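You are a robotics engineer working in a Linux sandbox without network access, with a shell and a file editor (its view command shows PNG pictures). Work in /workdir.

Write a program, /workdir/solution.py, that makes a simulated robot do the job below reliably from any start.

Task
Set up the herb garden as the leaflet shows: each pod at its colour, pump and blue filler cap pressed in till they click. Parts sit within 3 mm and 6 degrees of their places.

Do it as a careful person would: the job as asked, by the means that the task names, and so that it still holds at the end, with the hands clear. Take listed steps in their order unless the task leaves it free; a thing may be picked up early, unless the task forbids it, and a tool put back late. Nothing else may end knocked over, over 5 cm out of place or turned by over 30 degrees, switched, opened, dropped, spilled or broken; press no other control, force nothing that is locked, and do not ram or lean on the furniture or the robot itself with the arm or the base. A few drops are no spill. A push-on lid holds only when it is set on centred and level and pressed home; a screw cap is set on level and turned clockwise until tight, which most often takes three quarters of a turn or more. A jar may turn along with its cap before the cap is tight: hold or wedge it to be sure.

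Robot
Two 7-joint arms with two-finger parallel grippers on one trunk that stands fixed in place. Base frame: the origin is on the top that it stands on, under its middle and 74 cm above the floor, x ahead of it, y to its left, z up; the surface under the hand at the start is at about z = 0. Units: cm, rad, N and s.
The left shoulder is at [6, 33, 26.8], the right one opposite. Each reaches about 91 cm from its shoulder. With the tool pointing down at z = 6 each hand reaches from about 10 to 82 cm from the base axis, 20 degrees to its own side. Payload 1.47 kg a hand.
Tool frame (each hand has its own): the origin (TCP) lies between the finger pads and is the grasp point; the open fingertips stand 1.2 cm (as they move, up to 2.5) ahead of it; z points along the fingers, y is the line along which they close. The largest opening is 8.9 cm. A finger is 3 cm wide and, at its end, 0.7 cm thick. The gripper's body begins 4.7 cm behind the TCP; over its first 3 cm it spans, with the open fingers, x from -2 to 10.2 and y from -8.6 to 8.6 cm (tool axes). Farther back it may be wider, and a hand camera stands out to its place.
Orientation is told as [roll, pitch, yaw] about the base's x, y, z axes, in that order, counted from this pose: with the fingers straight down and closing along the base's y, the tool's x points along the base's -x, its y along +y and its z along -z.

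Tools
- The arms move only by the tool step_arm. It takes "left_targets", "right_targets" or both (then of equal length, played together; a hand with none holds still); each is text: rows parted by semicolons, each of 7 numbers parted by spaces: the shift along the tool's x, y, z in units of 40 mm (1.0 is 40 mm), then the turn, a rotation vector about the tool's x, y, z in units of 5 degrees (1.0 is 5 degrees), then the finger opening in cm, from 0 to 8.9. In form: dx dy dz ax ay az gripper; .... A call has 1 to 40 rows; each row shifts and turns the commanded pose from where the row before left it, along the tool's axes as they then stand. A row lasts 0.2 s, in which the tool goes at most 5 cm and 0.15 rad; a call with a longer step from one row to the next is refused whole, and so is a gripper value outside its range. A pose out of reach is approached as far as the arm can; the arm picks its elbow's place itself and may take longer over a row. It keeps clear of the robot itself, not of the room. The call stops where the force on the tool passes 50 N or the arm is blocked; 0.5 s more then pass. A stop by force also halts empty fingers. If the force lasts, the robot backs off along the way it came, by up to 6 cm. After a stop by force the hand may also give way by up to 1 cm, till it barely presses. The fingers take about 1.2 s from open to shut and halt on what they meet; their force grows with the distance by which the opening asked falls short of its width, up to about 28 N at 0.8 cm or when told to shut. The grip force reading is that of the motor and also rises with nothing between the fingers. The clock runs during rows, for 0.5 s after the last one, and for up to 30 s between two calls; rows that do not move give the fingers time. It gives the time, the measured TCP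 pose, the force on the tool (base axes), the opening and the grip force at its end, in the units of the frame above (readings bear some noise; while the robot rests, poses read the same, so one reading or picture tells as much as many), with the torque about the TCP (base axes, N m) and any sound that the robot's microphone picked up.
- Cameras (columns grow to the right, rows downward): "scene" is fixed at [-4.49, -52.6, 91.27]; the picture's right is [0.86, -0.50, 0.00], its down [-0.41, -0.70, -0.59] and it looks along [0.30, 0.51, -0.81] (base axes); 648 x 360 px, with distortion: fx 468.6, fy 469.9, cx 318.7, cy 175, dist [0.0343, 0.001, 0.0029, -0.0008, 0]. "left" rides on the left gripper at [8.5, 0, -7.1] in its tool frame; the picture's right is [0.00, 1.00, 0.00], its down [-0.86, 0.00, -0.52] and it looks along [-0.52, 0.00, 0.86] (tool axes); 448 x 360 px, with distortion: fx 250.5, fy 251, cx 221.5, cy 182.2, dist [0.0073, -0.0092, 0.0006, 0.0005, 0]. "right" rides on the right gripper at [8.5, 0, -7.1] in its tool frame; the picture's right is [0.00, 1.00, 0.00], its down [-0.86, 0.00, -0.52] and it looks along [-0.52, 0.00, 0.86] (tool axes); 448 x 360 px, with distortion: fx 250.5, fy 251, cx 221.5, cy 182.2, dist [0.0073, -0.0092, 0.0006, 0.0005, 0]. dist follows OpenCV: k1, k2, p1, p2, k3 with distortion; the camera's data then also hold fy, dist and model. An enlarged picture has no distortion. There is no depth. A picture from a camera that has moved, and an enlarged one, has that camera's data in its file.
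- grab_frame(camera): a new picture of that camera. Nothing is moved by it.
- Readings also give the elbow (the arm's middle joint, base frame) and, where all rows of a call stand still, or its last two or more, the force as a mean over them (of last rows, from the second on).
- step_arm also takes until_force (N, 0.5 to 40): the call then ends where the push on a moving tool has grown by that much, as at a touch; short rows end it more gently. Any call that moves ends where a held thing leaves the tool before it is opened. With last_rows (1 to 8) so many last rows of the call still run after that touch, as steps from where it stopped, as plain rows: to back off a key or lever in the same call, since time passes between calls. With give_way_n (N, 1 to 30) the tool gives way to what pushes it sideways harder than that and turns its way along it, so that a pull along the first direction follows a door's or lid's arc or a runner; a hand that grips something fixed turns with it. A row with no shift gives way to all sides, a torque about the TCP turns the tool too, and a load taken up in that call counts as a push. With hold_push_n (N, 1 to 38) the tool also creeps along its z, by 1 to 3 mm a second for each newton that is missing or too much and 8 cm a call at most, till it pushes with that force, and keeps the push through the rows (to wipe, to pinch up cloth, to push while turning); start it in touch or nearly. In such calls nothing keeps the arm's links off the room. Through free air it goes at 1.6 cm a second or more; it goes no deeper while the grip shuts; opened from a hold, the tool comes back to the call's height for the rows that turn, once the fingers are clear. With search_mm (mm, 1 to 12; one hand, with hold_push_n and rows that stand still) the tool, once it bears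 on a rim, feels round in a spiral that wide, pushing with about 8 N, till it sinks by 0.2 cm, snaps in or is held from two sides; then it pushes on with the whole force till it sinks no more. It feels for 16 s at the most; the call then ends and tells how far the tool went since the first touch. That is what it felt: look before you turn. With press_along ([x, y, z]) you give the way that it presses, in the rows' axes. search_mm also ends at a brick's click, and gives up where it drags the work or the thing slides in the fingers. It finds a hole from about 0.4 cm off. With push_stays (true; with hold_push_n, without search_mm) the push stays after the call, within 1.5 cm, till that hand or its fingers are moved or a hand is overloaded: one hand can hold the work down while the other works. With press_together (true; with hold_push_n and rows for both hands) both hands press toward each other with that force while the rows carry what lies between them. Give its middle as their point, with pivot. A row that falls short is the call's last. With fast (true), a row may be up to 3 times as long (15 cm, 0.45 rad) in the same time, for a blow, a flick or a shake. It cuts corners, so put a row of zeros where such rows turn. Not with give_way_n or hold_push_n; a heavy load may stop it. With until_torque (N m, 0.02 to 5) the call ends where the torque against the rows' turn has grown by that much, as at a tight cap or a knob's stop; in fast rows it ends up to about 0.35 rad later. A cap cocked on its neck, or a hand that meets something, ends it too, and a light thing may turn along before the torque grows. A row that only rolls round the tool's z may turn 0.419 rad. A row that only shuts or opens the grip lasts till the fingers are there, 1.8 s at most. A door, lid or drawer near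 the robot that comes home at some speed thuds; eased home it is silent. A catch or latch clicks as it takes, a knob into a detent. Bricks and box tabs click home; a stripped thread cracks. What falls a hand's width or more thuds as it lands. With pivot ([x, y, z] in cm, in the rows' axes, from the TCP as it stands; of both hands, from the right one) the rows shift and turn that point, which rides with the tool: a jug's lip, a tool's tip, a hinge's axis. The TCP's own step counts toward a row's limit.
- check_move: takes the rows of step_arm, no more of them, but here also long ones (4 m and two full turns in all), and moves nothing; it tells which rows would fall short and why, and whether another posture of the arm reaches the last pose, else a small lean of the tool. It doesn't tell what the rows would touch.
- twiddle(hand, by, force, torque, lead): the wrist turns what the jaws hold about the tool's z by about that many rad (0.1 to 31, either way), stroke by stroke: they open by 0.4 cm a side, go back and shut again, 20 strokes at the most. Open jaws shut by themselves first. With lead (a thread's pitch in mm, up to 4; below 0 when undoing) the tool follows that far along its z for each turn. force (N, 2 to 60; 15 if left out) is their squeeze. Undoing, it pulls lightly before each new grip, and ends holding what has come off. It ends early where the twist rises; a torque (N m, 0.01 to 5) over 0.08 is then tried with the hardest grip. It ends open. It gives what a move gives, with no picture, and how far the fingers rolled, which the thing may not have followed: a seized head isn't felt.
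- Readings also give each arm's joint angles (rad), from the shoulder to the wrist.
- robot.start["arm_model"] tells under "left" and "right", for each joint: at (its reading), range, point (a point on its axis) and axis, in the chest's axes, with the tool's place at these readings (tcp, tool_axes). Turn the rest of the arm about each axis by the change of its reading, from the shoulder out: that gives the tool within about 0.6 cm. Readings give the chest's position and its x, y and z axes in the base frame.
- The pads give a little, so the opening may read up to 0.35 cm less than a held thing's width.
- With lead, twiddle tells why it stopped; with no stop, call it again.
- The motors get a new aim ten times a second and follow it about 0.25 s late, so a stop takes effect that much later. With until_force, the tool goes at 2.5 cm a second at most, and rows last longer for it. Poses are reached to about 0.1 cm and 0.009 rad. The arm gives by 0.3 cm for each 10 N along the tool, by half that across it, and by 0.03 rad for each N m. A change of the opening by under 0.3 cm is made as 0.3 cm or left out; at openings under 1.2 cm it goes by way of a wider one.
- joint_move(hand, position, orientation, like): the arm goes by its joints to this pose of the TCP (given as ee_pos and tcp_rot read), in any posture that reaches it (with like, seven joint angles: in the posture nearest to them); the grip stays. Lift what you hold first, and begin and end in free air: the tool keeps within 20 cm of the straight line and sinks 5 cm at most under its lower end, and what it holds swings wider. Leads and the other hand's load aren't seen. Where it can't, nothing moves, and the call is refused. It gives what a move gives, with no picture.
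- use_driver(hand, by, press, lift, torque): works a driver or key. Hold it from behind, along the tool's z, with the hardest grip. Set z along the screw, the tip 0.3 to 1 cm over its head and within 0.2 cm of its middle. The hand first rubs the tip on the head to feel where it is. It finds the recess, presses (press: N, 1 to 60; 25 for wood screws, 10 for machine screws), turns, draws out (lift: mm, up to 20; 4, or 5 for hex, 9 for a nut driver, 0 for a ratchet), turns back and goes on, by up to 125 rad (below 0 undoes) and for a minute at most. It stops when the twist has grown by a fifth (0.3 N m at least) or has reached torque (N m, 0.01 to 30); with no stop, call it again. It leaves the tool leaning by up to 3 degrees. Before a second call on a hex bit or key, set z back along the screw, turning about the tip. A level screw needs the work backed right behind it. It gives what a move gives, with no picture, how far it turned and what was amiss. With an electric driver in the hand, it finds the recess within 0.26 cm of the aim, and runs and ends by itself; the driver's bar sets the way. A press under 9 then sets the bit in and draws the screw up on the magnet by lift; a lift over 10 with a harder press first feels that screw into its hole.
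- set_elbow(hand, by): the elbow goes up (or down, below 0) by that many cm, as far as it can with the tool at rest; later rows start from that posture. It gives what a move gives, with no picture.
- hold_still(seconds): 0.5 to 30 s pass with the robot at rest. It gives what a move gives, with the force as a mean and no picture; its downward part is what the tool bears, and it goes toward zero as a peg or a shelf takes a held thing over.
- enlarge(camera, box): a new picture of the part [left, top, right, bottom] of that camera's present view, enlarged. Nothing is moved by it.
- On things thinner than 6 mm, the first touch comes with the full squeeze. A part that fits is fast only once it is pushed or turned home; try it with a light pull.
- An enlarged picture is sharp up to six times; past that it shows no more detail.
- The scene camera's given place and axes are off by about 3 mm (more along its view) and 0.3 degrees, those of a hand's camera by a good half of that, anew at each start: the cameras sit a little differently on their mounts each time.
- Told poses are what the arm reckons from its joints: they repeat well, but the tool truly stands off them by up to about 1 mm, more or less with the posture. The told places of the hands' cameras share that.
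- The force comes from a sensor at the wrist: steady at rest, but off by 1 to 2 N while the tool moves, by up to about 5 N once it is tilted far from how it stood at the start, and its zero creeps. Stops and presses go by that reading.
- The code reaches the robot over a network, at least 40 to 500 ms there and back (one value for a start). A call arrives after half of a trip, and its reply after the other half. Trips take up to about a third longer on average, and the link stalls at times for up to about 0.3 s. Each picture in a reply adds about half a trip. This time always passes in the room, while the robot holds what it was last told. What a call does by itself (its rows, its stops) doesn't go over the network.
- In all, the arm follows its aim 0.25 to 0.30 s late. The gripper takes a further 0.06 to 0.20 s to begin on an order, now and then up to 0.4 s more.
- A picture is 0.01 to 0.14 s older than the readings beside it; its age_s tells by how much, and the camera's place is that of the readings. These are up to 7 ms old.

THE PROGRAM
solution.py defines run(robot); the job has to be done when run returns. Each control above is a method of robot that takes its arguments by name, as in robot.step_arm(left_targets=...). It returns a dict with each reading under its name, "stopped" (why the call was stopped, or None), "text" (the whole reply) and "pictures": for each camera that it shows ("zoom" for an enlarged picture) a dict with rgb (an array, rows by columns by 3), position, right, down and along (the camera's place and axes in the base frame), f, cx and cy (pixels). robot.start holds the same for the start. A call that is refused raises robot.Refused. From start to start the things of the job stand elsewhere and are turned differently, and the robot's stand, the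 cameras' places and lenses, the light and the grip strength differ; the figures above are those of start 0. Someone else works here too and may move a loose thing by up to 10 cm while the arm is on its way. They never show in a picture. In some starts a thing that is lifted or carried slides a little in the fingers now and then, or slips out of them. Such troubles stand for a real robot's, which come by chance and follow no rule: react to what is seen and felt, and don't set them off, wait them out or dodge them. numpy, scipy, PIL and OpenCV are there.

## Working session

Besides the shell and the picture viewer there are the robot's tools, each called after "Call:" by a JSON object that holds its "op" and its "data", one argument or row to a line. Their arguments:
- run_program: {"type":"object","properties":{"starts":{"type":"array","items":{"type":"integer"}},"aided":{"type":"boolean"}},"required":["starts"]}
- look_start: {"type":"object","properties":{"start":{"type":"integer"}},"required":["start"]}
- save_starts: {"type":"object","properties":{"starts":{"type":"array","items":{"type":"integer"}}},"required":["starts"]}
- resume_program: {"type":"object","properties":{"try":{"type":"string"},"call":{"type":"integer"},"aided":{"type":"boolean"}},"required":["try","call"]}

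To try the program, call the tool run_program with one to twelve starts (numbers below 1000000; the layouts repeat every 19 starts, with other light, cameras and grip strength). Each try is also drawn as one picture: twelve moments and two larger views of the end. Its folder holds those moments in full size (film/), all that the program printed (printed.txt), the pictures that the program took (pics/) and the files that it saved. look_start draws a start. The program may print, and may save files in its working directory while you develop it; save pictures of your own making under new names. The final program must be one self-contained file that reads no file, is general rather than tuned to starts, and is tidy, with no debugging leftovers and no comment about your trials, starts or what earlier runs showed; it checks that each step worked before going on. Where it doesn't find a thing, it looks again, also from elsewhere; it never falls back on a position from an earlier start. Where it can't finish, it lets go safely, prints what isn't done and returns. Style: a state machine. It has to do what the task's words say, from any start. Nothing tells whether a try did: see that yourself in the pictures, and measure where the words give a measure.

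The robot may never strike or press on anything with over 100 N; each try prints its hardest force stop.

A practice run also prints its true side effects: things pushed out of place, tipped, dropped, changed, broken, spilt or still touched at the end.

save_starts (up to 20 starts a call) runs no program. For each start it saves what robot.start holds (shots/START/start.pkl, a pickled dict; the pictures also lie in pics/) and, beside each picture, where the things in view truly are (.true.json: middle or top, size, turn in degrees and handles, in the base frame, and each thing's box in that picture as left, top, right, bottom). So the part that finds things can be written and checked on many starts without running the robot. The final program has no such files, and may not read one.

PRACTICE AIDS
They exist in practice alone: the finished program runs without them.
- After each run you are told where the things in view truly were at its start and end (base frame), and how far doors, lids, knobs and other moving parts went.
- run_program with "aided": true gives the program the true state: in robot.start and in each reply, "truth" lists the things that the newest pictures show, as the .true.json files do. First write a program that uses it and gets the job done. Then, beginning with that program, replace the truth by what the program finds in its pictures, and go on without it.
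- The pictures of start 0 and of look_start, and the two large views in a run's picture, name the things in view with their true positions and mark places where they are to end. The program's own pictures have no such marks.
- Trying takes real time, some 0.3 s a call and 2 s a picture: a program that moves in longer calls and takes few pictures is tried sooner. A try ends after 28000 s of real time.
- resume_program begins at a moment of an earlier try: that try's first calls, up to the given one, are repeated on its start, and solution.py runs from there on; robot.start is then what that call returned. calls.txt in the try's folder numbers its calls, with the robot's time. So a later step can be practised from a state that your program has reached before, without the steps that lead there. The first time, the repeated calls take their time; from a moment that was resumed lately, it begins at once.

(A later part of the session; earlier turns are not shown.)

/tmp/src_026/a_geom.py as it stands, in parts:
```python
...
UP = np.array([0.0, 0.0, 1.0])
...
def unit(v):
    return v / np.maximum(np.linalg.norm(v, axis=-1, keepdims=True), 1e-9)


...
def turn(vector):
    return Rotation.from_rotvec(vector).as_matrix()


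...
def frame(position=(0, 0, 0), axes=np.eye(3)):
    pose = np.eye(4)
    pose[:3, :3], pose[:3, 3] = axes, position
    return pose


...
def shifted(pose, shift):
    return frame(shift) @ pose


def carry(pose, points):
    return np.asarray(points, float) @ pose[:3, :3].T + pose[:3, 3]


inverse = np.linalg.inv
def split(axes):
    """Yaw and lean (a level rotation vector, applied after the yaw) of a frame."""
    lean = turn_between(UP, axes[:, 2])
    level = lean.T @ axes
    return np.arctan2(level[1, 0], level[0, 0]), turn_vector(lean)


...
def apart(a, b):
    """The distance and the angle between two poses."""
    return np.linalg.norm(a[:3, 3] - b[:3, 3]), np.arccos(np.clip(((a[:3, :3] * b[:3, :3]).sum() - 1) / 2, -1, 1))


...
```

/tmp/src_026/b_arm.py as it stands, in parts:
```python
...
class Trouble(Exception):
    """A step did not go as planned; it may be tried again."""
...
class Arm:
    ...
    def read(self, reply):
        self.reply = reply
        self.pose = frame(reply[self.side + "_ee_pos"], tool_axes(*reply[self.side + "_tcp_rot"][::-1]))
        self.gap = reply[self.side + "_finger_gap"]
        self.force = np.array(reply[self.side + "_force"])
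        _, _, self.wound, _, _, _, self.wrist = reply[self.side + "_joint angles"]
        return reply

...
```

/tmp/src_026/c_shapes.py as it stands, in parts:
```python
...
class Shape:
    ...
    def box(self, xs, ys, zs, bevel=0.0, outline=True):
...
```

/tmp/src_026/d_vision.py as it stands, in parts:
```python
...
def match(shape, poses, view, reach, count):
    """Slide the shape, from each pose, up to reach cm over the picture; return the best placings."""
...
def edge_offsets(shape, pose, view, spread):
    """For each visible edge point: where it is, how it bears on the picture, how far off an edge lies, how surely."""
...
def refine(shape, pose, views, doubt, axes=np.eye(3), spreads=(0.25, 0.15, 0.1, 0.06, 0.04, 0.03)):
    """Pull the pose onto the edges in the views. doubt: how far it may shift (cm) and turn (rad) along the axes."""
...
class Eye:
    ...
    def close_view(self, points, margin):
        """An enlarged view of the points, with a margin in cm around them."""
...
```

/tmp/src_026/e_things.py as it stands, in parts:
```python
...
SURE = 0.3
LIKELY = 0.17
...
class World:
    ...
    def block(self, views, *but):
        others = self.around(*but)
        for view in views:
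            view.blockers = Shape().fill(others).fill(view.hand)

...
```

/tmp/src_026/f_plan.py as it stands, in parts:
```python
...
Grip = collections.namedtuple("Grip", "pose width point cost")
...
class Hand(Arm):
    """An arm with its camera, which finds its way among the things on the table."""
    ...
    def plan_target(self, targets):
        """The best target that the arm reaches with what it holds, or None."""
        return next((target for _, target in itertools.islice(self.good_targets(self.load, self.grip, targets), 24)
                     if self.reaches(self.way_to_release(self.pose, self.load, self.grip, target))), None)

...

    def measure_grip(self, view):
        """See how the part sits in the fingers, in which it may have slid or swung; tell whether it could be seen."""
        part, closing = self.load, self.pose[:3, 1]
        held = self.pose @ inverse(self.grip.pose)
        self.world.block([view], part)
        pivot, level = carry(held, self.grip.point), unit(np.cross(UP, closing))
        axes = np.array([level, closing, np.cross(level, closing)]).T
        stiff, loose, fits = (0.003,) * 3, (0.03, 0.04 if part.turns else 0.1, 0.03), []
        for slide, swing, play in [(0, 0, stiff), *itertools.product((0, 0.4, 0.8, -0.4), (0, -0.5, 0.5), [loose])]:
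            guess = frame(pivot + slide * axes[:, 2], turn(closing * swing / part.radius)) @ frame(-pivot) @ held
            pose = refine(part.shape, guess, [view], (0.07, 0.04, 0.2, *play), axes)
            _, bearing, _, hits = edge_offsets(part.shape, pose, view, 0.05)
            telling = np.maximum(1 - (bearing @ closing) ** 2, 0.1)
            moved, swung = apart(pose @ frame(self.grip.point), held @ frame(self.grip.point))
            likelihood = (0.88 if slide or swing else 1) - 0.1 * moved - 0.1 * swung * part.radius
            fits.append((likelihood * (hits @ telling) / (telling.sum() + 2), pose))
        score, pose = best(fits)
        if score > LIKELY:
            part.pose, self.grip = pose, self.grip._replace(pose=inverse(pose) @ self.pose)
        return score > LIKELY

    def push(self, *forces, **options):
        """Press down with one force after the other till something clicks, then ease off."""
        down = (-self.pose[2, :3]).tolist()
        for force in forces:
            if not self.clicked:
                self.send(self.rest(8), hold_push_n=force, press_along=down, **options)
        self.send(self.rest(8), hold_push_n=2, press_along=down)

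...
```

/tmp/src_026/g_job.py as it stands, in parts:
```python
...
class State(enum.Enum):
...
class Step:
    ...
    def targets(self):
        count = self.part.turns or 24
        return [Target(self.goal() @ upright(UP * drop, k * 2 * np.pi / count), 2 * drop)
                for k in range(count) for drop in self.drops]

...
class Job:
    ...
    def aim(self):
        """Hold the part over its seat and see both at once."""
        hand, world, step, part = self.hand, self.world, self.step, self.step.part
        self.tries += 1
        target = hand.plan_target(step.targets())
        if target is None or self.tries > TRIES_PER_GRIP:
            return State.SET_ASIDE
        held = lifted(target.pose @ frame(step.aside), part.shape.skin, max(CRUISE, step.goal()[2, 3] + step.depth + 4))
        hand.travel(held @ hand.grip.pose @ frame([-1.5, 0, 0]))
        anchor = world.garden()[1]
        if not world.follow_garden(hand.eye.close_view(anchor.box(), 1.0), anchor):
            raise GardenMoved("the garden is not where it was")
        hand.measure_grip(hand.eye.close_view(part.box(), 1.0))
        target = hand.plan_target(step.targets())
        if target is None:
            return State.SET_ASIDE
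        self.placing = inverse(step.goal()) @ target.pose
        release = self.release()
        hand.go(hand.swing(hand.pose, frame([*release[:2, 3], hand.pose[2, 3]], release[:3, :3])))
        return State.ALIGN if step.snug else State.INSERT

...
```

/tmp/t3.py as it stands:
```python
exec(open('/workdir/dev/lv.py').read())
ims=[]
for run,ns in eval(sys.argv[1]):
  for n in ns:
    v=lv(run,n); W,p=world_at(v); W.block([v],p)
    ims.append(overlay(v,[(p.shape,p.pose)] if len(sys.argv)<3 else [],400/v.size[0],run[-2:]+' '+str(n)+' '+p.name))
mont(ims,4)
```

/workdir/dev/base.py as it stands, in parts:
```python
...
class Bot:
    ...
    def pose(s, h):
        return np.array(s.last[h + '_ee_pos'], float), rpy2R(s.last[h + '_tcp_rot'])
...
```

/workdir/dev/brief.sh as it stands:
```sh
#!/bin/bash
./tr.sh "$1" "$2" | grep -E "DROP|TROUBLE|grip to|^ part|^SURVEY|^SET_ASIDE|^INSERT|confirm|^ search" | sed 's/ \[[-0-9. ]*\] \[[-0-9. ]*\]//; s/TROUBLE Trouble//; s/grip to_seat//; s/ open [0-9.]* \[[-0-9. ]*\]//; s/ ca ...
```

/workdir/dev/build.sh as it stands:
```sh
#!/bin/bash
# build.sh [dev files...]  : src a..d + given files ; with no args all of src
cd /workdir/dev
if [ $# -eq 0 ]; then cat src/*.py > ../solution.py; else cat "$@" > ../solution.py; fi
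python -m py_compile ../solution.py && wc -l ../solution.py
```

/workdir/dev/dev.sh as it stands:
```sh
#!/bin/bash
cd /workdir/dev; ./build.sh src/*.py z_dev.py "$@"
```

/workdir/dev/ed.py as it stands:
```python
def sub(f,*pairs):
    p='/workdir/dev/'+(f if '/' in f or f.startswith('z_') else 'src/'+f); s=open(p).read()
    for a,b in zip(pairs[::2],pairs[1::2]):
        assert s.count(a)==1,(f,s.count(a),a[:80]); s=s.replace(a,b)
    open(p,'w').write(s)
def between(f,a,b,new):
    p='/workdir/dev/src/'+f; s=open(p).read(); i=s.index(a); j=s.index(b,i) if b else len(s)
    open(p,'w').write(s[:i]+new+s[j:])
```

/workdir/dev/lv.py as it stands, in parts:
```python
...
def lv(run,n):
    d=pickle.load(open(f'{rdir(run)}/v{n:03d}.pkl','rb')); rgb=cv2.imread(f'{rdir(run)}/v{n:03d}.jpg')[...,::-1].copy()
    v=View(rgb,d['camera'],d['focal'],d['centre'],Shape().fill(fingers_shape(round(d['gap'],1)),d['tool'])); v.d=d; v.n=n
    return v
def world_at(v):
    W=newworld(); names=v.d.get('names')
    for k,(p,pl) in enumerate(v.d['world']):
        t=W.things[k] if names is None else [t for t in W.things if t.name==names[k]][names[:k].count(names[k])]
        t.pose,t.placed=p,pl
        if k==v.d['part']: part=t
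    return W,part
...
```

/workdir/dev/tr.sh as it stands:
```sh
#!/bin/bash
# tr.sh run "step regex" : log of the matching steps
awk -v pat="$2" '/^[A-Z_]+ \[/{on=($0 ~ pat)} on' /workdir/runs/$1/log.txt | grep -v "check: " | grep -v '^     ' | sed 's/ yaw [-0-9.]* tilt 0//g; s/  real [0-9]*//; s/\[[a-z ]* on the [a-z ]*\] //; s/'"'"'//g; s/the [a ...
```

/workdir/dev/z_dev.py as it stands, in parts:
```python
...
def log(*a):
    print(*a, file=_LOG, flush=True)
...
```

```bash
cd /workdir/dev; cat > /tmp/e.py <<'EOF'
exec(open('/workdir/dev/ed.py').read())
sub('f_plan.py',
'''        for slide, swing, play in [(0, 0, stiff), *itertools.product((0, 0.4, 0.8, -0.4), (0, -0.5, 0.5), [loose])]:
            guess = frame(pivot + slide * axes[:, 2], turn(closing * swing / part.radius)) @ frame(-pivot) @ held
''','''        guesses = [(0, 0, 0, stiff), *itertools.product([0], (0, 0.4, 0.8, -0.4), (0, -0.5, 0.5), [loose]),
                   *((sign * offset, 0, 0, stiff) for offset in np.arange(0.5, min(part.radius, 4), 0.5) for sign in (1, -1))]
        for offset, slide, swing, play in guesses:
            guess = frame(pivot + axes @ [offset, 0, slide], turn(closing * swing / part.radius)) @ frame(-pivot) @ held
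''',
'(0.88 if slide or swing else 1)','(0.8 if offset else 0.88 if slide or swing else 1)')
sub('g_job.py',
'''        hand.measure_grip(hand.eye.close_view(part.box(), 1.0))
        target = hand.plan_target(step.targets())
        if target is None:
            return State.SET_ASIDE
''','''        if not hand.measure_grip(hand.eye.close_view(part.box(), 1.0)):
            raise Trouble("it does not sit in the fingers as it should")
        target = hand.plan_target(step.targets())
        if target is None:
            return State.SET_ASIDE
''')
EOF
python /tmp/e.py; cat > /tmp/m2.py <<'EOF'
exec(open('/workdir/dev/lv.py').read())
import re
_b=best; last=[0]
def best(p):
    r=_b(p); last[0]=r[0]; return r
stat={}; rng=np.random.default_rng(0)
for r in sorted(sum((glob.glob('/workdir/runs/'+g) for g in sys.argv[1].split()),[])):
    run=r.split('/')[-1]
    for l in open(r+'/log.txt').read().splitlines():
        m=re.match(r'([A-Z_]+) \[',l)
        if m: state=m.group(1)
        m=re.match(r'  in hand v(\d+) (.*)',l)
        if not m: continue
        n,old=m.groups(); v=lv(run,int(n)); W,p=world_at(v); P=p.pose; k=p.name.split()[-1]
        h=Hand.__new__(Hand); h.world=W; h.pose=v.d['tool']; h.load=p; h.grip=Grip(inverse(P)@h.pose,1,p.hold[0],0)
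        h.measure_grip(v); Q=p.pose; s0=last[0]; level=unit(np.cross(UP,h.pose[:3,1])); d=(carry(Q-P,p.hold[0]))@level
        if abs(d)>.25 or s0<.25: print(run,n,state,k,'moved %.2f score %.2f'%(d,s0),flush=True)
        if state!='AIM': continue
        off=rng.uniform(0.3,min(p.radius-.3,3.3))*rng.choice([-1,1]); h.grip=Grip(inverse(shifted(Q,level*off))@h.pose,1,p.hold[0],0)
        ok=h.measure_grip(v); e=np.linalg.norm(carry(p.pose-Q,p.hold[0])) if ok else 0
        stat.setdefault(k,[]).append([s0,ok,ok and e>.25])
for k,a in stat.items(): print(k,len(a),np.mean(a,0),np.min(a,0)[0].round(2))
EOF
export OMP_NUM_THREADS=1; python /tmp/m2.py "022* 023*" > /tmp/a.out & python /tmp/m2.py "024* 026*"; wait; cat /tmp/a.out
```

```text
026_start100 13 AIM deck moved 3.01 score 0.40
026_start100 14 ALIGN deck moved 3.03 score 0.36
026_start100 16 AIM deck moved 2.91 score 0.24
026_start100 17 ALIGN deck moved 3.06 score 0.27
026_start100 19 AIM deck moved 2.92 score 0.29
026_start100 21 SET_ASIDE deck moved 2.94 score 0.27
026_start103 7 SET_ASIDE pump moved -0.52 score 0.57
pump 8 [0.74 1.   0.38] 0.67
deck 11 [0.65 1.   0.09] 0.24
pod 32 [0.69 1.   0.25] 0.61
cone 32 [0.7  1.   0.19] 0.53
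dome 32 [0.53 1.   0.09] 0.44
cap 8 [0.8  1.   0.12] 0.71
post 8 [0.63 1.   0.12] 0.57
hood 9 [0.78 1.   0.11] 0.71
022_start44 46 AIM cone moved -0.39 score 0.66
pump 8 [0.74 1.   0.25] 0.7
deck 8 [0.78 1.   0.12] 0.74
pod 32 [0.69 1.   0.12] 0.55
cone 32 [0.69 1.   0.19] 0.58
dome 32 [0.56 1.   0.16] 0.44
cap 8 [0.78 1.   0.25] 0.72
post 8 [0.59 1.   0.62] 0.53
hood 9 [0.8 1.  0. ] 0.75
```

```bash
cd /workdir/dev; grep "in hand v46 " ../runs/022_start44/log.txt; grep "in hand v7 " ../runs/026_start103/log.txt; for r in 026_start101 026_start103; do ./tr.sh $r "pump on" | grep -v "search v3" | grep -E "TROUBLE|part|confirm|let go|heard|search"; done | cut -c1-150; OMP_NUM_THREADS=1 python /tmp/t3.py "[('022_start44',(46,)),('026_start103',(7,)),('026_start101',(12,13))]"
```

```text
  in hand v46 True merit 0.61 [-0.09  0.02  0.05] [-0. -0.  0.]
  in hand v7 True merit 0.25 [-0.01  0.02 -0.  ] [ 0.  0. -0.]
 search v4 cap 0.00
 search v5 cap 0.03
 search v6 cap 0.39
 search v7 pump 0.81
 search v8 pump 0.79
 part [28.26 38. 2.27] y175.5 t93.0 
 confirm v9 pump True merit 0.69 [ 0. -0.01 -0. ] [ 1.3 -0.5 -0.1] 
 part [28.26 37.99 2.27] y175.0 t91.8 
 let go: errors [24.86 -0.6 0.53] F [0.6 0.3 0.3]
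 search v11 pump 0.93
 part [16.1 0.02 0.16] y33.6 t0.0 
 confirm v12 pump True merit 0.70 [ 0.01 0.01 -0.05] [ 0. -0. 0.2] 
 part [16.11 0.03 0.12] y33.7 t0.0 
 !! TROUBLE Trouble the fingers missed the pump
 search v13 pump 0.28
 !! TROUBLE Trouble it is not where it was
 search v14 pump 0.55
 search v15 pump 1.02
 part [17.72 -6.31 0.19] y34.3 t0.0 
 confirm v16 pump True merit 0.65 [-0.01 -0.01 -0.05] [-0. -0. 0.1] 
 part [17.71 -6.32 0.14] y34.4 t0.0 
 tank [39.56 -5.92 -0. ] y-176.3 t0.1 | part 
 tank [39.54 -6.04 -0. ] y-176.3 t0.1 | part 
 #117 t251 {hold_push_n: 27} [39.73 -7.74 5.23] F[-9.6 -4. 26.2] gap 4.0 | {heard: snap}
 let go: errors [0.02 0.08 0.01] F [-0.6 0.3 0.3]
 search v4 pump 0.68
 search v5 pump 0.60
 part [29.39 42.15 2.98] y151.5 t109.8 
 confirm v6 pump True merit 0.45 [ 0.01 -0.01 -0.08] [ 1.7 -0.6 0. ] 
 part [29.41 42.15 2.91] y151.7 t108.0 
 let go: errors [56.04 -0.52 1.04] F [0.3 0. 0.8]
 search v8 pump 0.86
 part [28.81 55.97 0.27] y88.6 t0.0 
 confirm v9 pump False merit 0.02 [ 0.01 -0. -0.1 ] [-0. 0. -0.1] 
 !! TROUBLE Trouble it is not where it was
 search v10 pump 0.62
 search v11 pump 0.93
 part [34.59 62.04 0.28] y95.3 t0.0 
 confirm v12 pump True merit 0.60 [ 0.01 0. -0.18] [ 0. -0. 0.1] 
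 part [34.6 62.04 0.1 ] y95.4 t0.0 
 tank [26.18 1.6 -0. ] y-151.4 t0.1 | part 
 tank [26.22 1.56 -0. ] y-151.3 t0.1 | part 
 #82 t176 {hold_push_n: 27} [27.02 0.08 5.14] F[-6.6 12.6 25.7] gap 4.0 | {heard: snap}
 let go: errors [0.02 0. 0.01] F [-0.4 3.8 1. ]
```

View /tmp/a.png

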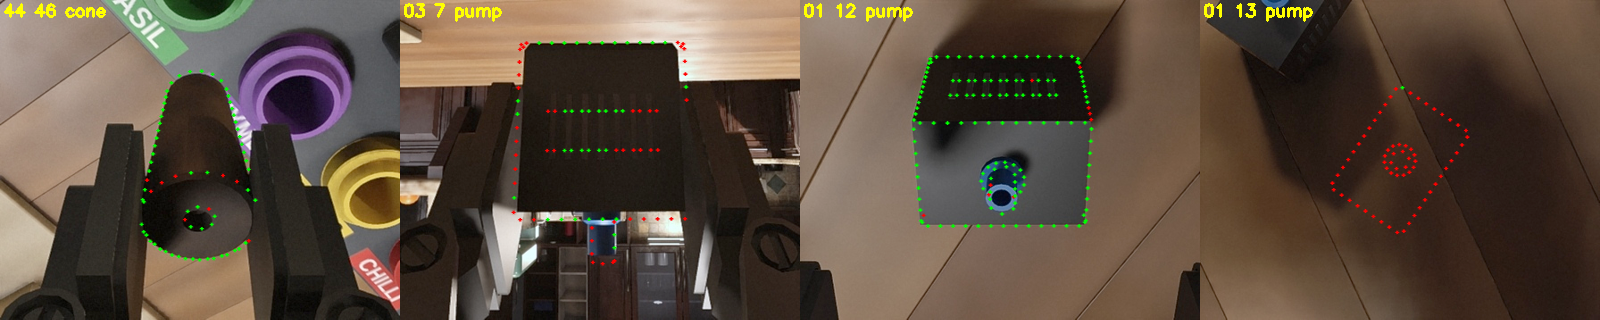

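```bash
cd /workdir/dev; cat > /tmp/e.py <<'EOF'
exec(open('/workdir/dev/ed.py').read())
between('f_plan.py','    def measure_grip(','    def push(','''    def measure_grip(self, view):
        """See how the part sits in the fingers, in which it may have slid or swung; tell whether it could be seen."""
        part, closing = self.load, self.pose[:3, 1]
        held = self.pose @ inverse(self.grip.pose)
        self.world.block([view], part)
        pivot, level = carry(held, self.grip.point), unit(np.cross(UP, closing))
        axes = np.array([level, closing, np.cross(level, closing)]).T

        def fit(offset=0.0, slide=0.0, swing=0.0, play=(0.003, 0.003, 0.003)):
            guess = frame(pivot + axes @ [offset, 0, slide], turn(closing * swing / part.radius)) @ frame(-pivot) @ held
            pose = refine(part.shape, guess, [view], (0.07, 0.04, 0.2, *play), axes)
            _, bearing, _, hits = edge_offsets(part.shape, pose, view, 0.05)
            telling = np.maximum(1 - (bearing @ closing) ** 2, 0.1)
            moved, swung = apart(pose @ frame(self.grip.point), held @ frame(self.grip.point))
            likelihood = (0.88 if offset or slide or swing else 1) - 0.1 * moved - 0.1 * swung * part.radius
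            return likelihood * (hits @ telling) / (telling.sum() + 2), pose

        loose = (0.03, 0.04 if part.turns else 0.1, 0.03)
        fits = [fit(), *(fit(0, slide, swing, loose) for slide in (0, 0.4, 0.8, -0.4) for swing in (0, -0.5, 0.5))]
        if best(fits)[0] < SURE:
            fits += [fit(sign * offset) for offset in np.arange(0.5, min(part.radius, 4), 0.5) for sign in (1, -1)]
        score, pose = best(fits)
        if score > LIKELY:
            part.pose, self.grip = pose, self.grip._replace(pose=inverse(pose) @ self.pose)
        return score > LIKELY

''')
EOF
python /tmp/e.py; ./build.sh; for r in ../runs/026*; do echo $r; ./tr.sh $(basename $r) "cap on|hood on|post on" | grep -E "let go|heard|went|seats|TROUBLE|nominal" | cut -c1-120| tr '\n' '|'; echo; done
```

```text
1867 ../solution.py
../runs/026_start100
 #453 t778 {hold_push_n: 21} [ 37.21 -11.38 10.43] F[-9.4 -4.8 22. ] gap 2.76 | {heard: snap}| let go: errors [0. 0.02 0. ] F [-1.7 0.3 2.2]| let go: errors [0.02 0.01 0. ] F [-0.2 0.4 0.5]| seats? [0.02 0. 0.02]| let go: errors [ 0.01 -0.21 0.01] F [0.3 0.5 2. ]| nominal z 22.24| seats? [ 0.42 -0.18 0.04]|
../runs/026_start101
 #451 t890 {hold_push_n: 21} [31.24 -9.91 10.67] F[-9.7 -4.9 22.4] gap 2.76 | {heard: snap}| let go: errors [0. 0.08 0.01] F [ 0. 1.3 -0.2]| let go: errors [0.01 0.3 0. ] F [-0.5 -0.3 -0.3]| seats? [ 0.19 -0.01 0.02]| let go: errors [ 0.01 -0.18 0. ] F [-0.5 0.4 2.1]| nominal z 22.24| seats? [ 0.41 -0.07 0.06]|
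../runs/026_start102
 #435 t819 {hold_push_n: 14} [37.82 3.51 10.49] F[-8.1 -3. 15. ] gap 2.76 | {heard: snap}| let go: errors [0.01 0.04 0.01] F [-2.3 1.8 0.9]| let go: errors [0.02 0.18 0. ] F [0. 1.3 1. ]| seats? [ 0.06 -0. 0.02]| let go: errors [ 0.01 -0.23 0.01] F [0.3 1.2 2.9]| nominal z 22.23| seats? [ 0.39 -0.14 0.05]|
../runs/026_start103
 #434 t772 {hold_push_n: 14} [19.91 -4.88 10.44] F[-3.6 -6.7 15.6] gap 2.77 | {heard: snap}| let go: errors [ 0. -0.03 0. ] F [0. 0.4 0.2]| let go: errors [ 0.03 -0.16 0. ] F [-0.6 -0.4 0.7]| seats? [ 0.13 -0. 0.01]| let go: errors [ 0.01 -0.21 0. ] F [-0.4 -0.4 3. ]| nominal z 22.24| seats? [ 0.4 -0.06 0.06]|
```

```bash
cd /workdir/dev; cat z_press.py; ls ../runs/026_start102 | grep -v "^v[0-9]" | grep -v job_; ls ../runs/026_start102/film
```

```text
_lg2 = Hand.let_go
def let_go2(self):
    job = _JOB[0]
    if job.step.part in (job.world.post, job.world.hood) and job.step.errors(job.step.part.pose)[0] < 1:
        log('  TEST PRESS before', self.pose[:3, 3]); self.push(30); log('  TEST PRESS after', self.pose[:3, 3])
    return _lg2(self)
Hand.let_go = let_go2
calls.txt
film
film.png
joints.txt
log.txt
pics
printed.txt
solution.py
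00_0s.png
01_23s.png
02_87s.png
03_114s.png
04_167s.png
05_212s.png
06_308s.png
07_388s.png
08_531s.png
09_663s.png
10_867s.png
11_956s.png
```

View /workdir/runs/026_start102/film.png

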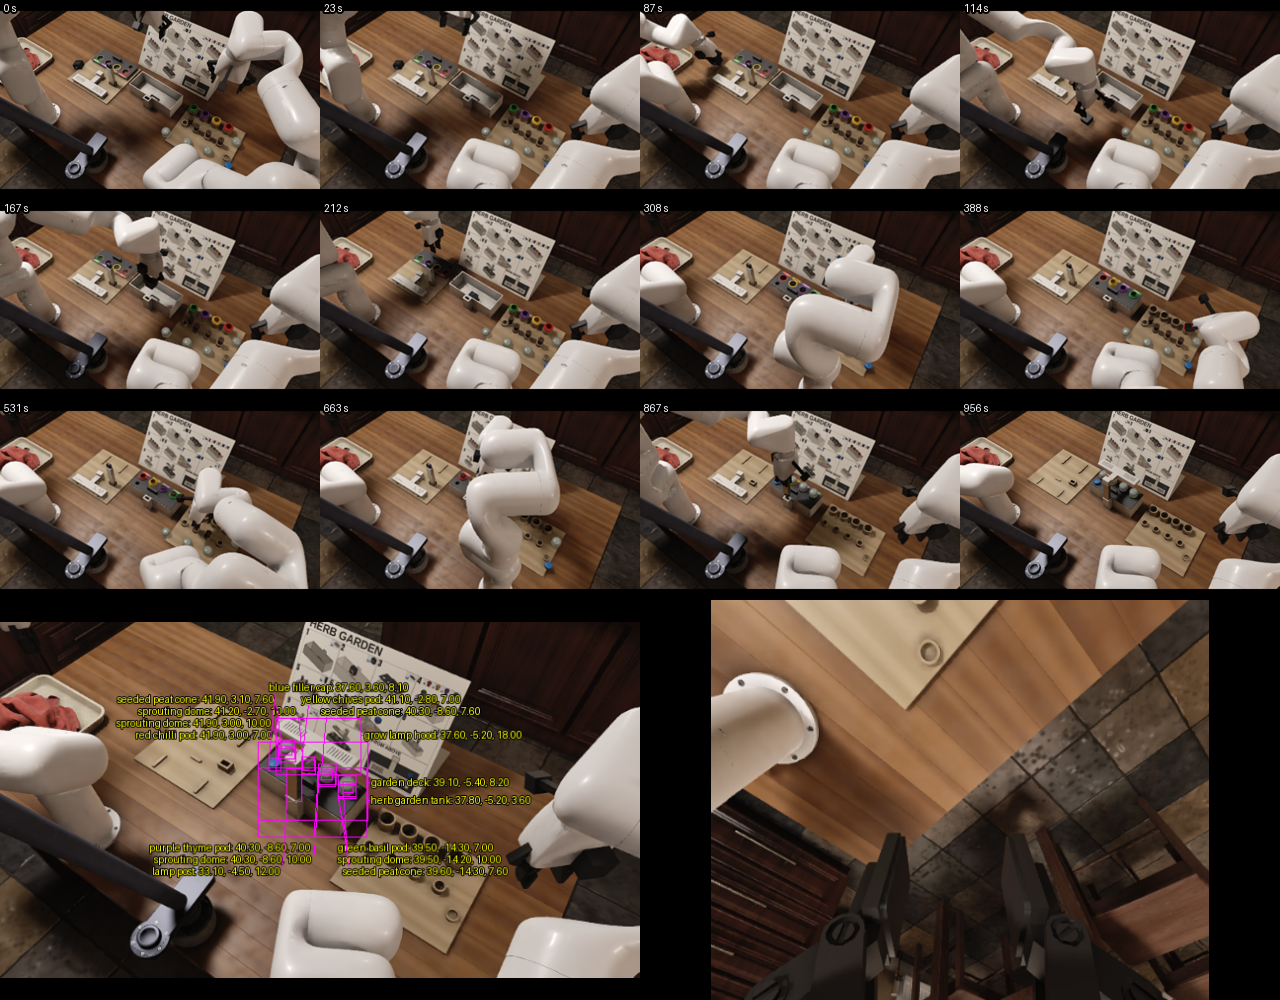

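```bash
cd /workdir/dev; ./dev.sh
```

```text
2003 ../solution.py
```

Call:
{"op": "run_program", "data": {
  "starts": [104,105,106,107]
}}

```text
start 104: the program ran to its end; ended at 856 s after 492 calls; force stops 0; side effects: none; picture: runs/027_start104/film.png
truly, at the start (base frame, cm): herb garden tank middle [35.0, 8.4, 3.6], turned 7.0 degrees; garden deck middle [37.9, 38.9, 2.8], turned -82.0 degrees; green basil pod middle [40.3, -6.8, 3.1], turned -84.0 degrees; seeded peat cone middle [30.4, -8.0, 3.1], turned -74.0 degrees; sprouting dome middle [24.8, -6.1, 2.3], turned -99.0 degrees; purple thyme pod middle [41.0, -12.3, 3.1], turned -84.0 degrees; seeded peat cone middle [35.3, -7.2, 3.1], turned -120.0 degrees; sprouting dome middle [26.1, -14.0, 2.3], turned -84.0 degrees; yellow chives pod middle [41.6, -17.9, 3.1], turned -84.0 degrees; seeded peat cone middle [34.1, -18.8, 3.1], turned -84.0 degrees; sprouting dome middle [26.7, -19.6, 2.3], turned -84.0 degrees; red chilli pod middle [42.2, -23.5, 3.1], turned -84.0 degrees; seeded peat cone middle [34.8, -24.3, 3.1], turned -84.0 degrees; sprouting dome middle [23.6, -31.9, 2.0], turned 72.0 degrees; lamp post middle [28.6, 29.4, 8.0], turned -82.0 degrees; grow lamp hood middle [22.9, 36.7, 3.0], turned -82.0 degrees
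truly, at the end (base frame, cm): herb garden tank middle [35.0, 8.4, 3.6], turned 7.0 degrees; garden deck middle [35.2, 7.2, 8.2], turned 7.0 degrees; green basil pod middle [26.8, 4.6, 7.0], turned -76.0 degrees; seeded peat cone middle [38.2, 6.1, 7.6], turned -70.0 degrees; sprouting dome middle [38.2, 6.0, 10.0], turned -88.0 degrees; purple thyme pod middle [32.6, 5.3, 7.0], turned -120.0 degrees; seeded peat cone middle [32.6, 5.4, 7.6], turned -110.0 degrees; sprouting dome middle [44.1, 6.8, 10.0], turned -88.0 degrees; yellow chives pod middle [38.3, 6.1, 7.0], turned -60.0 degrees; sprouting dome middle [32.6, 5.4, 10.0], turned -101.0 degrees; red chilli pod middle [44.0, 6.8, 7.0], turned -107.0 degrees; sprouting dome middle [26.8, 4.7, 10.0], turned 75.0 degrees; lamp post middle [34.5, 13.1, 12.0], turned 7.0 degrees; grow lamp hood middle [35.1, 8.6, 18.0], turned 7.0 degrees; blue filler cap middle [43.5, 11.0, 8.1], turned 7.0 degrees; garden lamp board middle [29.9, 37.7, 1.4], turned -82.0 degrees
The herb garden is set up.

start 105: the program ran to its end; ended at 816 s after 505 calls; force stops 0; side effects: none; picture: runs/027_start105/film.png
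truly, at the start (base frame, cm): herb garden tank middle [28.8, 7.7, 3.6], turned -171.0 degrees; garden deck middle [42.4, 36.1, 2.8], turned -95.0 degrees; green basil pod middle [36.6, -12.1, 3.1], turned -95.0 degrees; seeded peat cone middle [25.6, -23.6, 3.1], turned 5.0 degrees; sprouting dome middle [22.7, -8.1, 2.3], turned 174.0 degrees; purple thyme pod middle [36.1, -17.7, 3.1], turned -95.0 degrees; seeded peat cone middle [30.9, -17.7, 3.1], turned -32.0 degrees; sprouting dome middle [21.5, -14.0, 2.3], turned -149.0 degrees; yellow chives pod middle [35.7, -23.2, 3.1], turned -95.0 degrees; seeded peat cone middle [30.7, -22.0, 3.1], turned -175.0 degrees; sprouting dome middle [20.7, -22.1, 2.3], turned -95.0 degrees; red chilli pod middle [35.2, -28.8, 3.1], turned -95.0 degrees; seeded peat cone middle [27.8, -28.2, 3.1], turned -95.0 degrees; sprouting dome middle [35.4, -37.2, 2.0], turned 5.0 degrees; lamp post middle [31.3, 29.0, 8.0], turned -95.0 degrees; grow lamp hood middle [27.4, 37.3, 3.0], turned -95.0 degrees
truly, at the end (base frame, cm): herb garden tank middle [28.8, 7.7, 3.6], turned -171.0 degrees; garden deck middle [28.7, 9.0, 8.2], turned -171.0 degrees; green basil pod middle [37.1, 12.0, 7.0], turned -84.0 degrees; seeded peat cone middle [37.1, 12.0, 7.6], turned 2.0 degrees; sprouting dome middle [31.4, 11.0, 10.0], turned 141.0 degrees; purple thyme pod middle [31.4, 11.0, 7.0], turned -88.0 degrees; seeded peat cone middle [19.9, 9.2, 7.6], turned -25.0 degrees; sprouting dome middle [19.9, 9.2, 10.0], turned -143.0 degrees; yellow chives pod middle [25.6, 10.1, 7.0], turned -68.0 degrees; seeded peat cone middle [25.6, 10.2, 7.6], turned -167.0 degrees; sprouting dome middle [25.7, 10.1, 10.0], turned -109.0 degrees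; red chilli pod middle [19.8, 9.2, 7.0], turned -113.0 degrees; sprouting dome middle [37.1, 12.0, 10.0], turned 5.0 degrees; lamp post middle [29.6, 3.0, 12.0], turned -171.0 degrees; grow lamp hood middle [28.9, 7.5, 18.0], turned -171.0 degrees; garden pump middle [28.9, 7.1, 3.3], turned 9.0 degrees
The herb garden is set up.

start 106: the program ran to its end; ended at 1078 s after 612 calls; force stops 0; side effects: none; picture: runs/027_start106/film.png
truly, at the start (base frame, cm): herb garden tank middle [30.0, -8.5, 3.6], turned -176.0 degrees; garden deck middle [48.9, 33.4, 2.5], turned 30.0 degrees; green basil pod middle [40.9, -21.9, 3.1], turned -89.0 degrees; seeded peat cone middle [33.4, -22.0, 3.1], turned -89.0 degrees; sprouting dome middle [27.3, -20.8, 2.3], turned 57.0 degrees; purple thyme pod middle [41.0, -27.5, 3.1], turned -89.0 degrees; seeded peat cone middle [33.5, -27.6, 3.1], turned -89.0 degrees; sprouting dome middle [26.0, -27.7, 2.3], turned -89.0 degrees; yellow chives pod middle [41.1, -33.1, 3.1], turned -89.0 degrees; seeded peat cone middle [28.3, -33.7, 3.1], turned -45.0 degrees; sprouting dome middle [41.8, -47.0, 2.0], turned -17.0 degrees; red chilli pod middle [41.2, -38.7, 3.1], turned -89.0 degrees; seeded peat cone middle [33.7, -38.8, 3.1], turned -89.0 degrees; sprouting dome middle [21.8, -47.2, 1.9], turned -174.0 degrees; lamp post middle [31.9, 17.6, 8.0], turned -91.0 degrees; grow lamp hood middle [27.4, 25.6, 3.0], turned -91.0 degrees
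truly, at the end (base frame, cm): herb garden tank middle [29.1, -7.7, 3.6], turned -175.0 degrees; garden deck middle [29.0, -6.5, 8.2], turned -174.0 degrees; green basil pod middle [37.6, -4.0, 7.0], turned -83.0 degrees; seeded peat cone middle [20.3, -5.8, 7.6], turned -91.0 degrees; sprouting dome middle [31.8, -4.6, 10.0], turned 63.0 degrees; purple thyme pod middle [31.8, -4.6, 7.0], turned -114.0 degrees; seeded peat cone middle [26.0, -5.2, 7.6], turned -82.0 degrees; sprouting dome middle [20.3, -5.8, 10.0], turned -84.0 degrees; yellow chives pod middle [26.0, -5.3, 7.0], turned -68.0 degrees; sprouting dome middle [37.6, -4.1, 10.0], turned -14.0 degrees; red chilli pod middle [20.2, -5.8, 7.0], turned -115.0 degrees; seeded peat cone middle [37.6, -4.1, 7.6], turned -80.0 degrees; sprouting dome middle [26.1, -5.3, 10.0], turned 106.0 degrees; lamp post middle [29.6, -12.5, 12.0], turned -175.0 degrees; grow lamp hood middle [29.2, -7.9, 18.0], turned -175.0 degrees; blue filler cap middle [20.6, -10.1, 8.1], turned -121.0 degrees
pump on the tank: it is not where it was
hood on the post: it does not go in
The herb garden is set up.

start 107: the program ran to its end; ended at 830 s after 500 calls; force stops 0; side effects: none; picture: runs/027_start107/film.png
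truly, at the start (base frame, cm): herb garden tank middle [36.3, 1.4, 3.6], turned -88.0 degrees; garden deck middle [40.0, 29.6, 2.8], turned -92.0 degrees; green basil pod middle [36.5, -18.8, 3.1], turned -92.0 degrees; seeded peat cone middle [29.0, -18.6, 3.1], turned -92.0 degrees; sprouting dome middle [18.9, -13.7, 1.9], turned -148.0 degrees; purple thyme pod middle [36.4, -24.4, 3.1], turned -92.0 degrees; seeded peat cone middle [28.9, -24.2, 3.1], turned -92.0 degrees; sprouting dome middle [18.9, -22.2, 2.3], turned 48.0 degrees; yellow chives pod middle [36.2, -30.0, 3.1], turned -92.0 degrees; seeded peat cone middle [25.8, -30.0, 3.1], turned -172.0 degrees; sprouting dome middle [21.2, -29.6, 2.3], turned -92.0 degrees; red chilli pod middle [36.0, -35.6, 3.1], turned -92.0 degrees; seeded peat cone middle [28.5, -35.4, 3.1], turned -92.0 degrees; sprouting dome middle [21.0, -35.2, 2.3], turned -92.0 degrees; lamp post middle [29.3, 21.9, 8.0], turned -92.0 degrees; grow lamp hood middle [24.9, 30.1, 3.0], turned -92.0 degrees
truly, at the end (base frame, cm): herb garden tank middle [36.3, 1.4, 3.6], turned -88.0 degrees; garden deck middle [35.1, 1.4, 8.2], turned -88.0 degrees; green basil pod middle [33.2, 10.1, 7.0], turned -97.0 degrees; seeded peat cone middle [33.5, 4.4, 7.6], turned -84.0 degrees; sprouting dome middle [33.3, 10.2, 10.0], turned -63.0 degrees; purple thyme pod middle [33.4, 4.3, 7.0], turned -90.0 degrees; seeded peat cone middle [33.8, -7.3, 7.6], turned -95.0 degrees; sprouting dome middle [33.4, 4.4, 10.0], turned 93.0 degrees; yellow chives pod middle [33.7, -1.5, 7.0], turned -98.0 degrees; sprouting dome middle [33.7, -1.4, 10.0], turned -78.0 degrees; red chilli pod middle [33.9, -7.3, 7.0], turned -87.0 degrees; sprouting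 dome middle [33.8, -7.4, 10.0], turned -133.0 degrees; lamp post middle [41.1, 1.5, 12.0], turned -88.0 degrees; grow lamp hood middle [36.5, 1.4, 18.0], turned -88.0 degrees; blue filler cap middle [38.1, -7.2, 8.1], turned 23.0 degrees; garden lamp board middle [32.0, 29.8, 1.4], turned -92.0 degrees
dome on the green pod: the fingers missed the dome
The herb garden is set up.
```

```bash
cd /workdir/dev; ./tr.sh 027_start106 "post on|hood on" ; ./brief.sh 027_start106 "pump on|deck on" | sed 's/search v3 [a-z ]* [0-9.]*|//g'; ./brief.sh 027_start107 "dome on the green"
```

```text
INSPECT left call 530
 search v105 post 0.72
 part [31.83 17.42 0.15] y88.7 t0.0 
APPROACH left call 533
 confirm v106 post True merit 0.53 [0.07 0.16 0.47] [-0. -0. 0.4] 
 part [31.9 17.58 0.62] y89.1 t0.0 
 grip to_seat True pitch 0 lean 0 twist 0.52 open 4.4 [0. 0. 1.31] w 2.8 cost 0.0
PICK left call 536
 gap 2.79 F before [0.3 0.2 0.1] after [ 0.2 -0.2 -0.6]
AIM left call 542
 follow v107 deck True merit 0.59 [-0.01 -0.05 0. ] [ 0. 0. -0.1]
 in hand v108 True merit 0.14 [ 0.15 -0.06 -0.11] [ 0.3 1.2 -0.2]
 tank [29.04 -6.63 -0. ] y-174.4 t0.0 | part 
ALIGN left call 548
 in hand v109 True merit 0.20 [-0.02 0.01 0.01] [-0.1 -0. -0. ]
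 adjust v109 tank rate 0.84 [-0.07 0.05 0. ] [ 0. 0. -0.1] 
 tank [28.97 -6.58 -0. ] y-174.5 t0.0 | part 
INSERT left call 550
 #552 t966 {until_force: 5.0} [ 29.59 -12.86 15.62] F[ 0.7 -0.1 0.6] gap 2.79 STOP | touch {}
 let go: errors [ 0.04 -0.11 0. ] F [ 0.7 -0.1 0.6]
CHECK left call 554
 adjust v110 deck rate 0.80 [0.08 0.03 0. ] [ 0. 0. -0.2] 
 seated v110 merit 0.48 
 seats? [ 0.26 -0.02 0.03]
INSPECT left call 555
 search v111 hood 0.78
 part [31.65 25.45 1.75] y-90.8 t1.7 
APPROACH left call 558
 confirm v112 hood True merit 0.65 [ 0.01 0.01 -0.65] [ 0.4 3.3 -0. ] 
 part [31.66 25.45 1.1 ] y-90.9 t1.9 
 grip to_seat True pitch 0 lean 2 twist 1.85 open 3.8 [0. 0. 2.09] w 2.2 cost 0.0
PICK left call 561
 gap 2.21 F before [0.3 0.1 0.2] after [ 0.3 -0.1 -0.9]
AIM left call 565
 follow v113 deck True merit 0.54 [0.07 0.04 0. ] [ 0. 0. -0.]
 in hand v114 True merit 0.66 [ 0.03 0.02 -0.16] [-0.6 -1.1 0.8]
 tank [29.11 -6.56 -0. ] y-174.4 t0.0 | part 
ALIGN left call 571
 in hand v115 True merit 0.27 [ 0.04 0. -0.07] [-0. 0. -0.]
 adjust v115 post rate 0.69 [-0.01 0.04 0. ] [ 0. 0. -0.] 
 tank [29.1 -6.52 -0. ] y-174.4 t0.0 | part 
INSERT left call 575
 #579 t1009 {until_force: 5.0} [ 29.59 -12.76 23.17] F[0. 0.1 0.4] gap 2.21 STOP | touch {}
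 #580 t1026 {hold_push_n: 10, search_mm: 7.0} [ 30.15 -12.84 23.23] F[-1.2 0.7 7.6] gap 2.21 | {went: [0.56, -0.12, 0.05]}
 #581 t1028 {hold_push_n: 2} [ 30.12 -12.79 23.23] F[-0.5 0. 2.6] gap 2.21 | 
 !! TROUBLE Trouble it does not go in
RECOVER left call 581
 #582 t1030 {} [ 30.09 -12.78 27.14] F[ 0.3 -0.1 -1.3] gap 2.21 | 
AIM left call 582
 #584 t1032 {} [ 28.04 -12.9 27.33] F[ 0.3 -0.1 -1. ] gap 2.21 | 
 follow v116 deck True merit 0.57 [ 0.02 -0.02 0. ] [0. 0. 0.1]
 in hand v117 True merit 0.68 [ 0. 0. -0.] [ 0. 0.1 -0. ]
 tank [29.12 -6.54 -0. ] y-174.3 t0.0 | part 
ALIGN left call 588
 in hand v118 True merit 0.27 [ 0.03 0. -0.02] [-0.1 0.7 -0.3]
 adjust v118 post rate 0.66 [-0.06 -0.04 0. ] [ 0. 0. -0.] 
 tank [29.06 -6.58 -0. ] y-174.3 t0.0 | part 
INSERT left call 591
 #595 t1043 {until_force: 5.0} [ 29.54 -12.75 20.79] F[-0.2 -0.1 0.5] gap 2.21 STOP | touch {}
 let go: errors [ 0.01 -0.17 0. ] F [-0.2 -0.1 0.5]
PRESS left call 597
 #604 t1061 {until_force: 5.0} [ 29.75 -12.78 22.23] F[ 0.2 -0.2 1.7] gap 1.22 STOP | touch {}
 #605 t1064 {hold_push_n: 14} [ 29.74 -12.93 22.12] F[-1.2 -0.5 13.9] gap 1.29 | 
 #606 t1066 {hold_push_n: 2} [ 29.71 -12.72 22.27] F[ 0.2 -0.7 1.1] gap 1.22 | 
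 #607 t1068 {} [ 29.69 -12.67 29.1 ] F[ 0.4 -0.4 -0.2] gap 1.22 | 
 nominal z 22.23
CHECK left call 607
 adjust v119 deck rate 0.75 [-0.12 0.04 0. ] [ 0. 0. -0.1] 
 seated v119 merit 0.73 
 seats? [ 0.37 -0.09 0.06]
FINISH left call 608
 #610 t1070 {} [ 29.57 -12.67 32.99] F[ 0. -0.3 -0.2] gap 1.22 | 
 #611 joint_move [ 0.9 -0.61 -0.07 2.29 -0.04 1.46 -1.46] None
END real 1987 calls 612
SURVEY right 0|search v4 cap 0.00|search v5 cap 0.00|search v6 cap 0.69|search v7 pump 0.78|search v8 pump 0.77|part [28.41 37.77 2.7 ] y-154.6 t109.2 |confirm v9 pump True merit 0.52 |part [28.39 37.77 2.71] y-155.4 t108.5 |False pitch 45 lean 64 twist -2.29 w 4.0 cost 1.5|SET_ASIDE left 61|search v11 pump 0.55|search v12 pump 0.56|part [14.91 1.77 1.11] y154.1 t87.6 |confirm v13 pump False merit 0.01 |!!  it is not where it was|SURVEY left 77|search v14 pump 0.07|search v17 pump 0.40|search v18 pump 0.62|search v19 pump 0.68|part [13.13 7.65 1.12] y151.8 t88.7 |confirm v20 pump True merit 0.69 |part [13.08 7.48 1.2 ] y151.8 t90.2 |False pitch 45 lean 45 twist -1.66 w 4.0 cost 1.4|SET_ASIDE left 120|search v22 pump 0.85|part [37.74 5.83 0.13] y94.6 t0.0 |confirm v23 pump True merit 0.49 |part [37.75 5.86 -0.13] y94.9 t0.0 |True pitch 0 lean 0 twist 0.79 w 4.0 cost 0.0|INSERT left 149|search v28 deck 1.04|part [48.87 33.24 1.47] y29.9 t3.7 |confirm v29 deck True merit 0.75 |part [48.88 33.27 1.37] y29.8 t3.9 |True pitch 0 lean 4 twist 0.46 w 1.2 cost 0.0|INSERT left 184|
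 search v56 dome 0.87|search v57 dome 0.78|part [ 18.91 -14.01 0.38] y123.5 t13.2 |confirm v58 dome True merit 0.71 |part [ 18.91 -14.09 0.38] y123.5 t16.3 |True pitch 0 lean 16 twist 0.44 w 4.0 cost 0.0|!!  the fingers missed the dome|search v59 dome 0.73|part [24.19 -9.98 -0.41] y12.7 t0.0 |confirm v60 dome True merit 0.70 |part [ 24.12 -10.07 -0.12] y12.7 t0.0 |True pitch 0 lean 0 twist 1.84 w 4.0 cost 0.0|INSERT right 306|
```

```bash
cd /workdir/dev; ./tr.sh 027_start106 "pump on" | sed -n '/^AIM/,$p'; for r in ../runs/02[2-7]*; do echo -n "$(basename $r) "; ./tr.sh $(basename $r) "hood on|post on" | grep -E "seats|TROUBLE|adjust v[0-9]* post|went" | sed 's/.*went/went/; s/ \[[-0-9. ]*\] *$//' | cut -c1-50 | tr '\n' '|'; echo; done; OMP_NUM_THREADS=1 python /tmp/t3.py "[('027_start106',(110,113,115,118))]"
```

```text
AIM left call 140
 follow v24 tank True merit 0.42 [ 0.12 -0.12 0. ] [0. 0. 0.1]
 in hand v25 True merit 0.40 [ 0.03 -0.01 -0.14] [ 0.3 -0.2 -0.3]
 tank [29.92 -7.47 -0. ] y-175.8 t0.0 | part 
ALIGN left call 146
 in hand v26 True merit 0.41 [ 0.01 -0.01 0.02] [0.2 0.3 0.1]
 adjust v26 tank rate 0.62 [-0.04 -0.04 0. ] [-0. -0. -0.] 
 tank [29.88 -7.5 -0. ] y-175.8 t0.0 | part 
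INSERT left call 149
 #152 t295 {until_force: 5.0} [30.08 -9.34 5.88] F[-0.4 0.4 1. ] gap 4.01 STOP | touch {}
 #153 t301 {hold_push_n: 10, search_mm: 4.0} [29.95 -8.99 5.1 ] F[-0.2 0.2 1.5] gap 4.01 STOP | it sank and bears again, or is held from two sides; the comm {went: [-0.11
 #154 t303 {hold_push_n: 2} [29.98 -9.02 5.1 ] F[-0.3 0.5 2.8] gap 4.01 | 
 #155 t305 {hold_push_n: 14} [30.04 -9.04 5.05] F[-3. 5.7 13.7] gap 4.01 | 
 #156 t308 {hold_push_n: 21} [30.05 -9.05 5.04] F[-4.1 8.7 21.5] gap 4.01 | 
 #157 t310 {hold_push_n: 27} [30.03 -9.04 4.97] F[-6.7 11.9 26.7] gap 4.01 | {heard: snap}
 #158 t312 {hold_push_n: 2} [30.02 -9.03 4.97] F[-0.4 0.7 3. ] gap 4.01 | 
 let go: errors [ 0.03 -0.05 0.01] F [-0.4 0.7 3. ]
 #159 t313 {} [30.01 -9.01 4.83] F[-0.2 -0.1 0.4] gap 5.61 | 
 #160 t315 {} [29.86 -9.03 11.91] F[-0.2 -0.3 0.2] gap 5.61 | 
CHECK left call 160
 adjust v27 tank rate 0.77 [-0.04 -0.22 0. ] [ 0. 0. -0.] 
 seated v27 merit 0.63 
022_start43  seats?| adjust v99 post rate 0.73 [-0.09 -0.02 0. ] [0. 0| seats?|
022_start44  seats?| adjust v105 post rate 0.74 [-0.14 -0.01 0. ] [ 0.| seats?|
022_start46  seats?| adjust v126 post rate 0.69 [0.03 0.02 0. ] [0. 0.|went: [0.31, -0.45, 0.02]}| !! TROUBLE Trouble it does not go in| adjust v129 post rate 0.72 [-0.06 -0.04 0. ] [0. | seats?|
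022_start49  seats?| adjust v105 post rate 0.76 [-0.09 0.13 0. ] [0. 0| seats?|
023_start48  seats?| adjust v97 post rate 0.70 [0.03 0.08 0. ] [0. 0. | seats?|
023_start51  seats?| adjust v95 post rate 0.83 [-0.03 0.15 0. ] [0. 0.| seats?|
023_start52  seats?| adjust v103 post rate 0.71 [-0.13 0.13 0. ] [ 0. | seats?|
023_start53  seats?| adjust v93 post rate 0.61 [-0.07 0.05 0. ] [0. 0.| seats?|
024_start50  seats?| adjust v105 post rate 0.73 [-0.03 0.04 0. ] [ 0. | seats?|
024_start54  seats?| adjust v98 post rate 0.72 [0.04 0.11 0. ] [ 0. 0.| seats?|
024_start55  seats?| adjust v98 post rate 0.76 [ 0.01 -0.05 0. ] [0. 0|went: [-0.05, -0.57, 0.05]}| !! TROUBLE Trouble it does not go in| adjust v101 post rate 0.75 [-0.02 -0.07 0. ] [0. | seats?|
024_start56  seats?| adjust v98 post rate 0.78 [-0.06 0.01 0. ] [ 0. 0| seats?|
025_start57 
025_start58 
025_start60 
025_start62 
026_start100  seats?| adjust v106 post rate 0.73 [-0.05 -0.09 0. ]| seats?|
026_start101  seats?| adjust v104 post rate 0.73 [0.07 0. 0. ]| seats?|
026_start102  seats?| adjust v101 post rate 0.82 [0.01 0.15 0. ]| seats?|
026_start103  seats?| adjust v102 post rate 0.76 [0.09 0.05 0. ]| seats?|
027_start104  seats?| adjust v101 post rate 0.68 [-0.05 -0.04 0. ]| seats?|
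027_start105  seats?| adjust v100 post rate 0.76 [-0.03 -0.09 0. ]| seats?|
027_start106  seats?| adjust v115 post rate 0.69 [-0.01 0.04 0. ]|went: [0.56, -0.12, 0.05]}| !! TROUBLE Trouble it does not go in| adjust v118 post rate 0.66 [-0.06 -0.04 0. ]| seats?|
027_start107  seats?| adjust v99 post rate 0.77 [-0.07 -0.01 0. ]| seats?|
```

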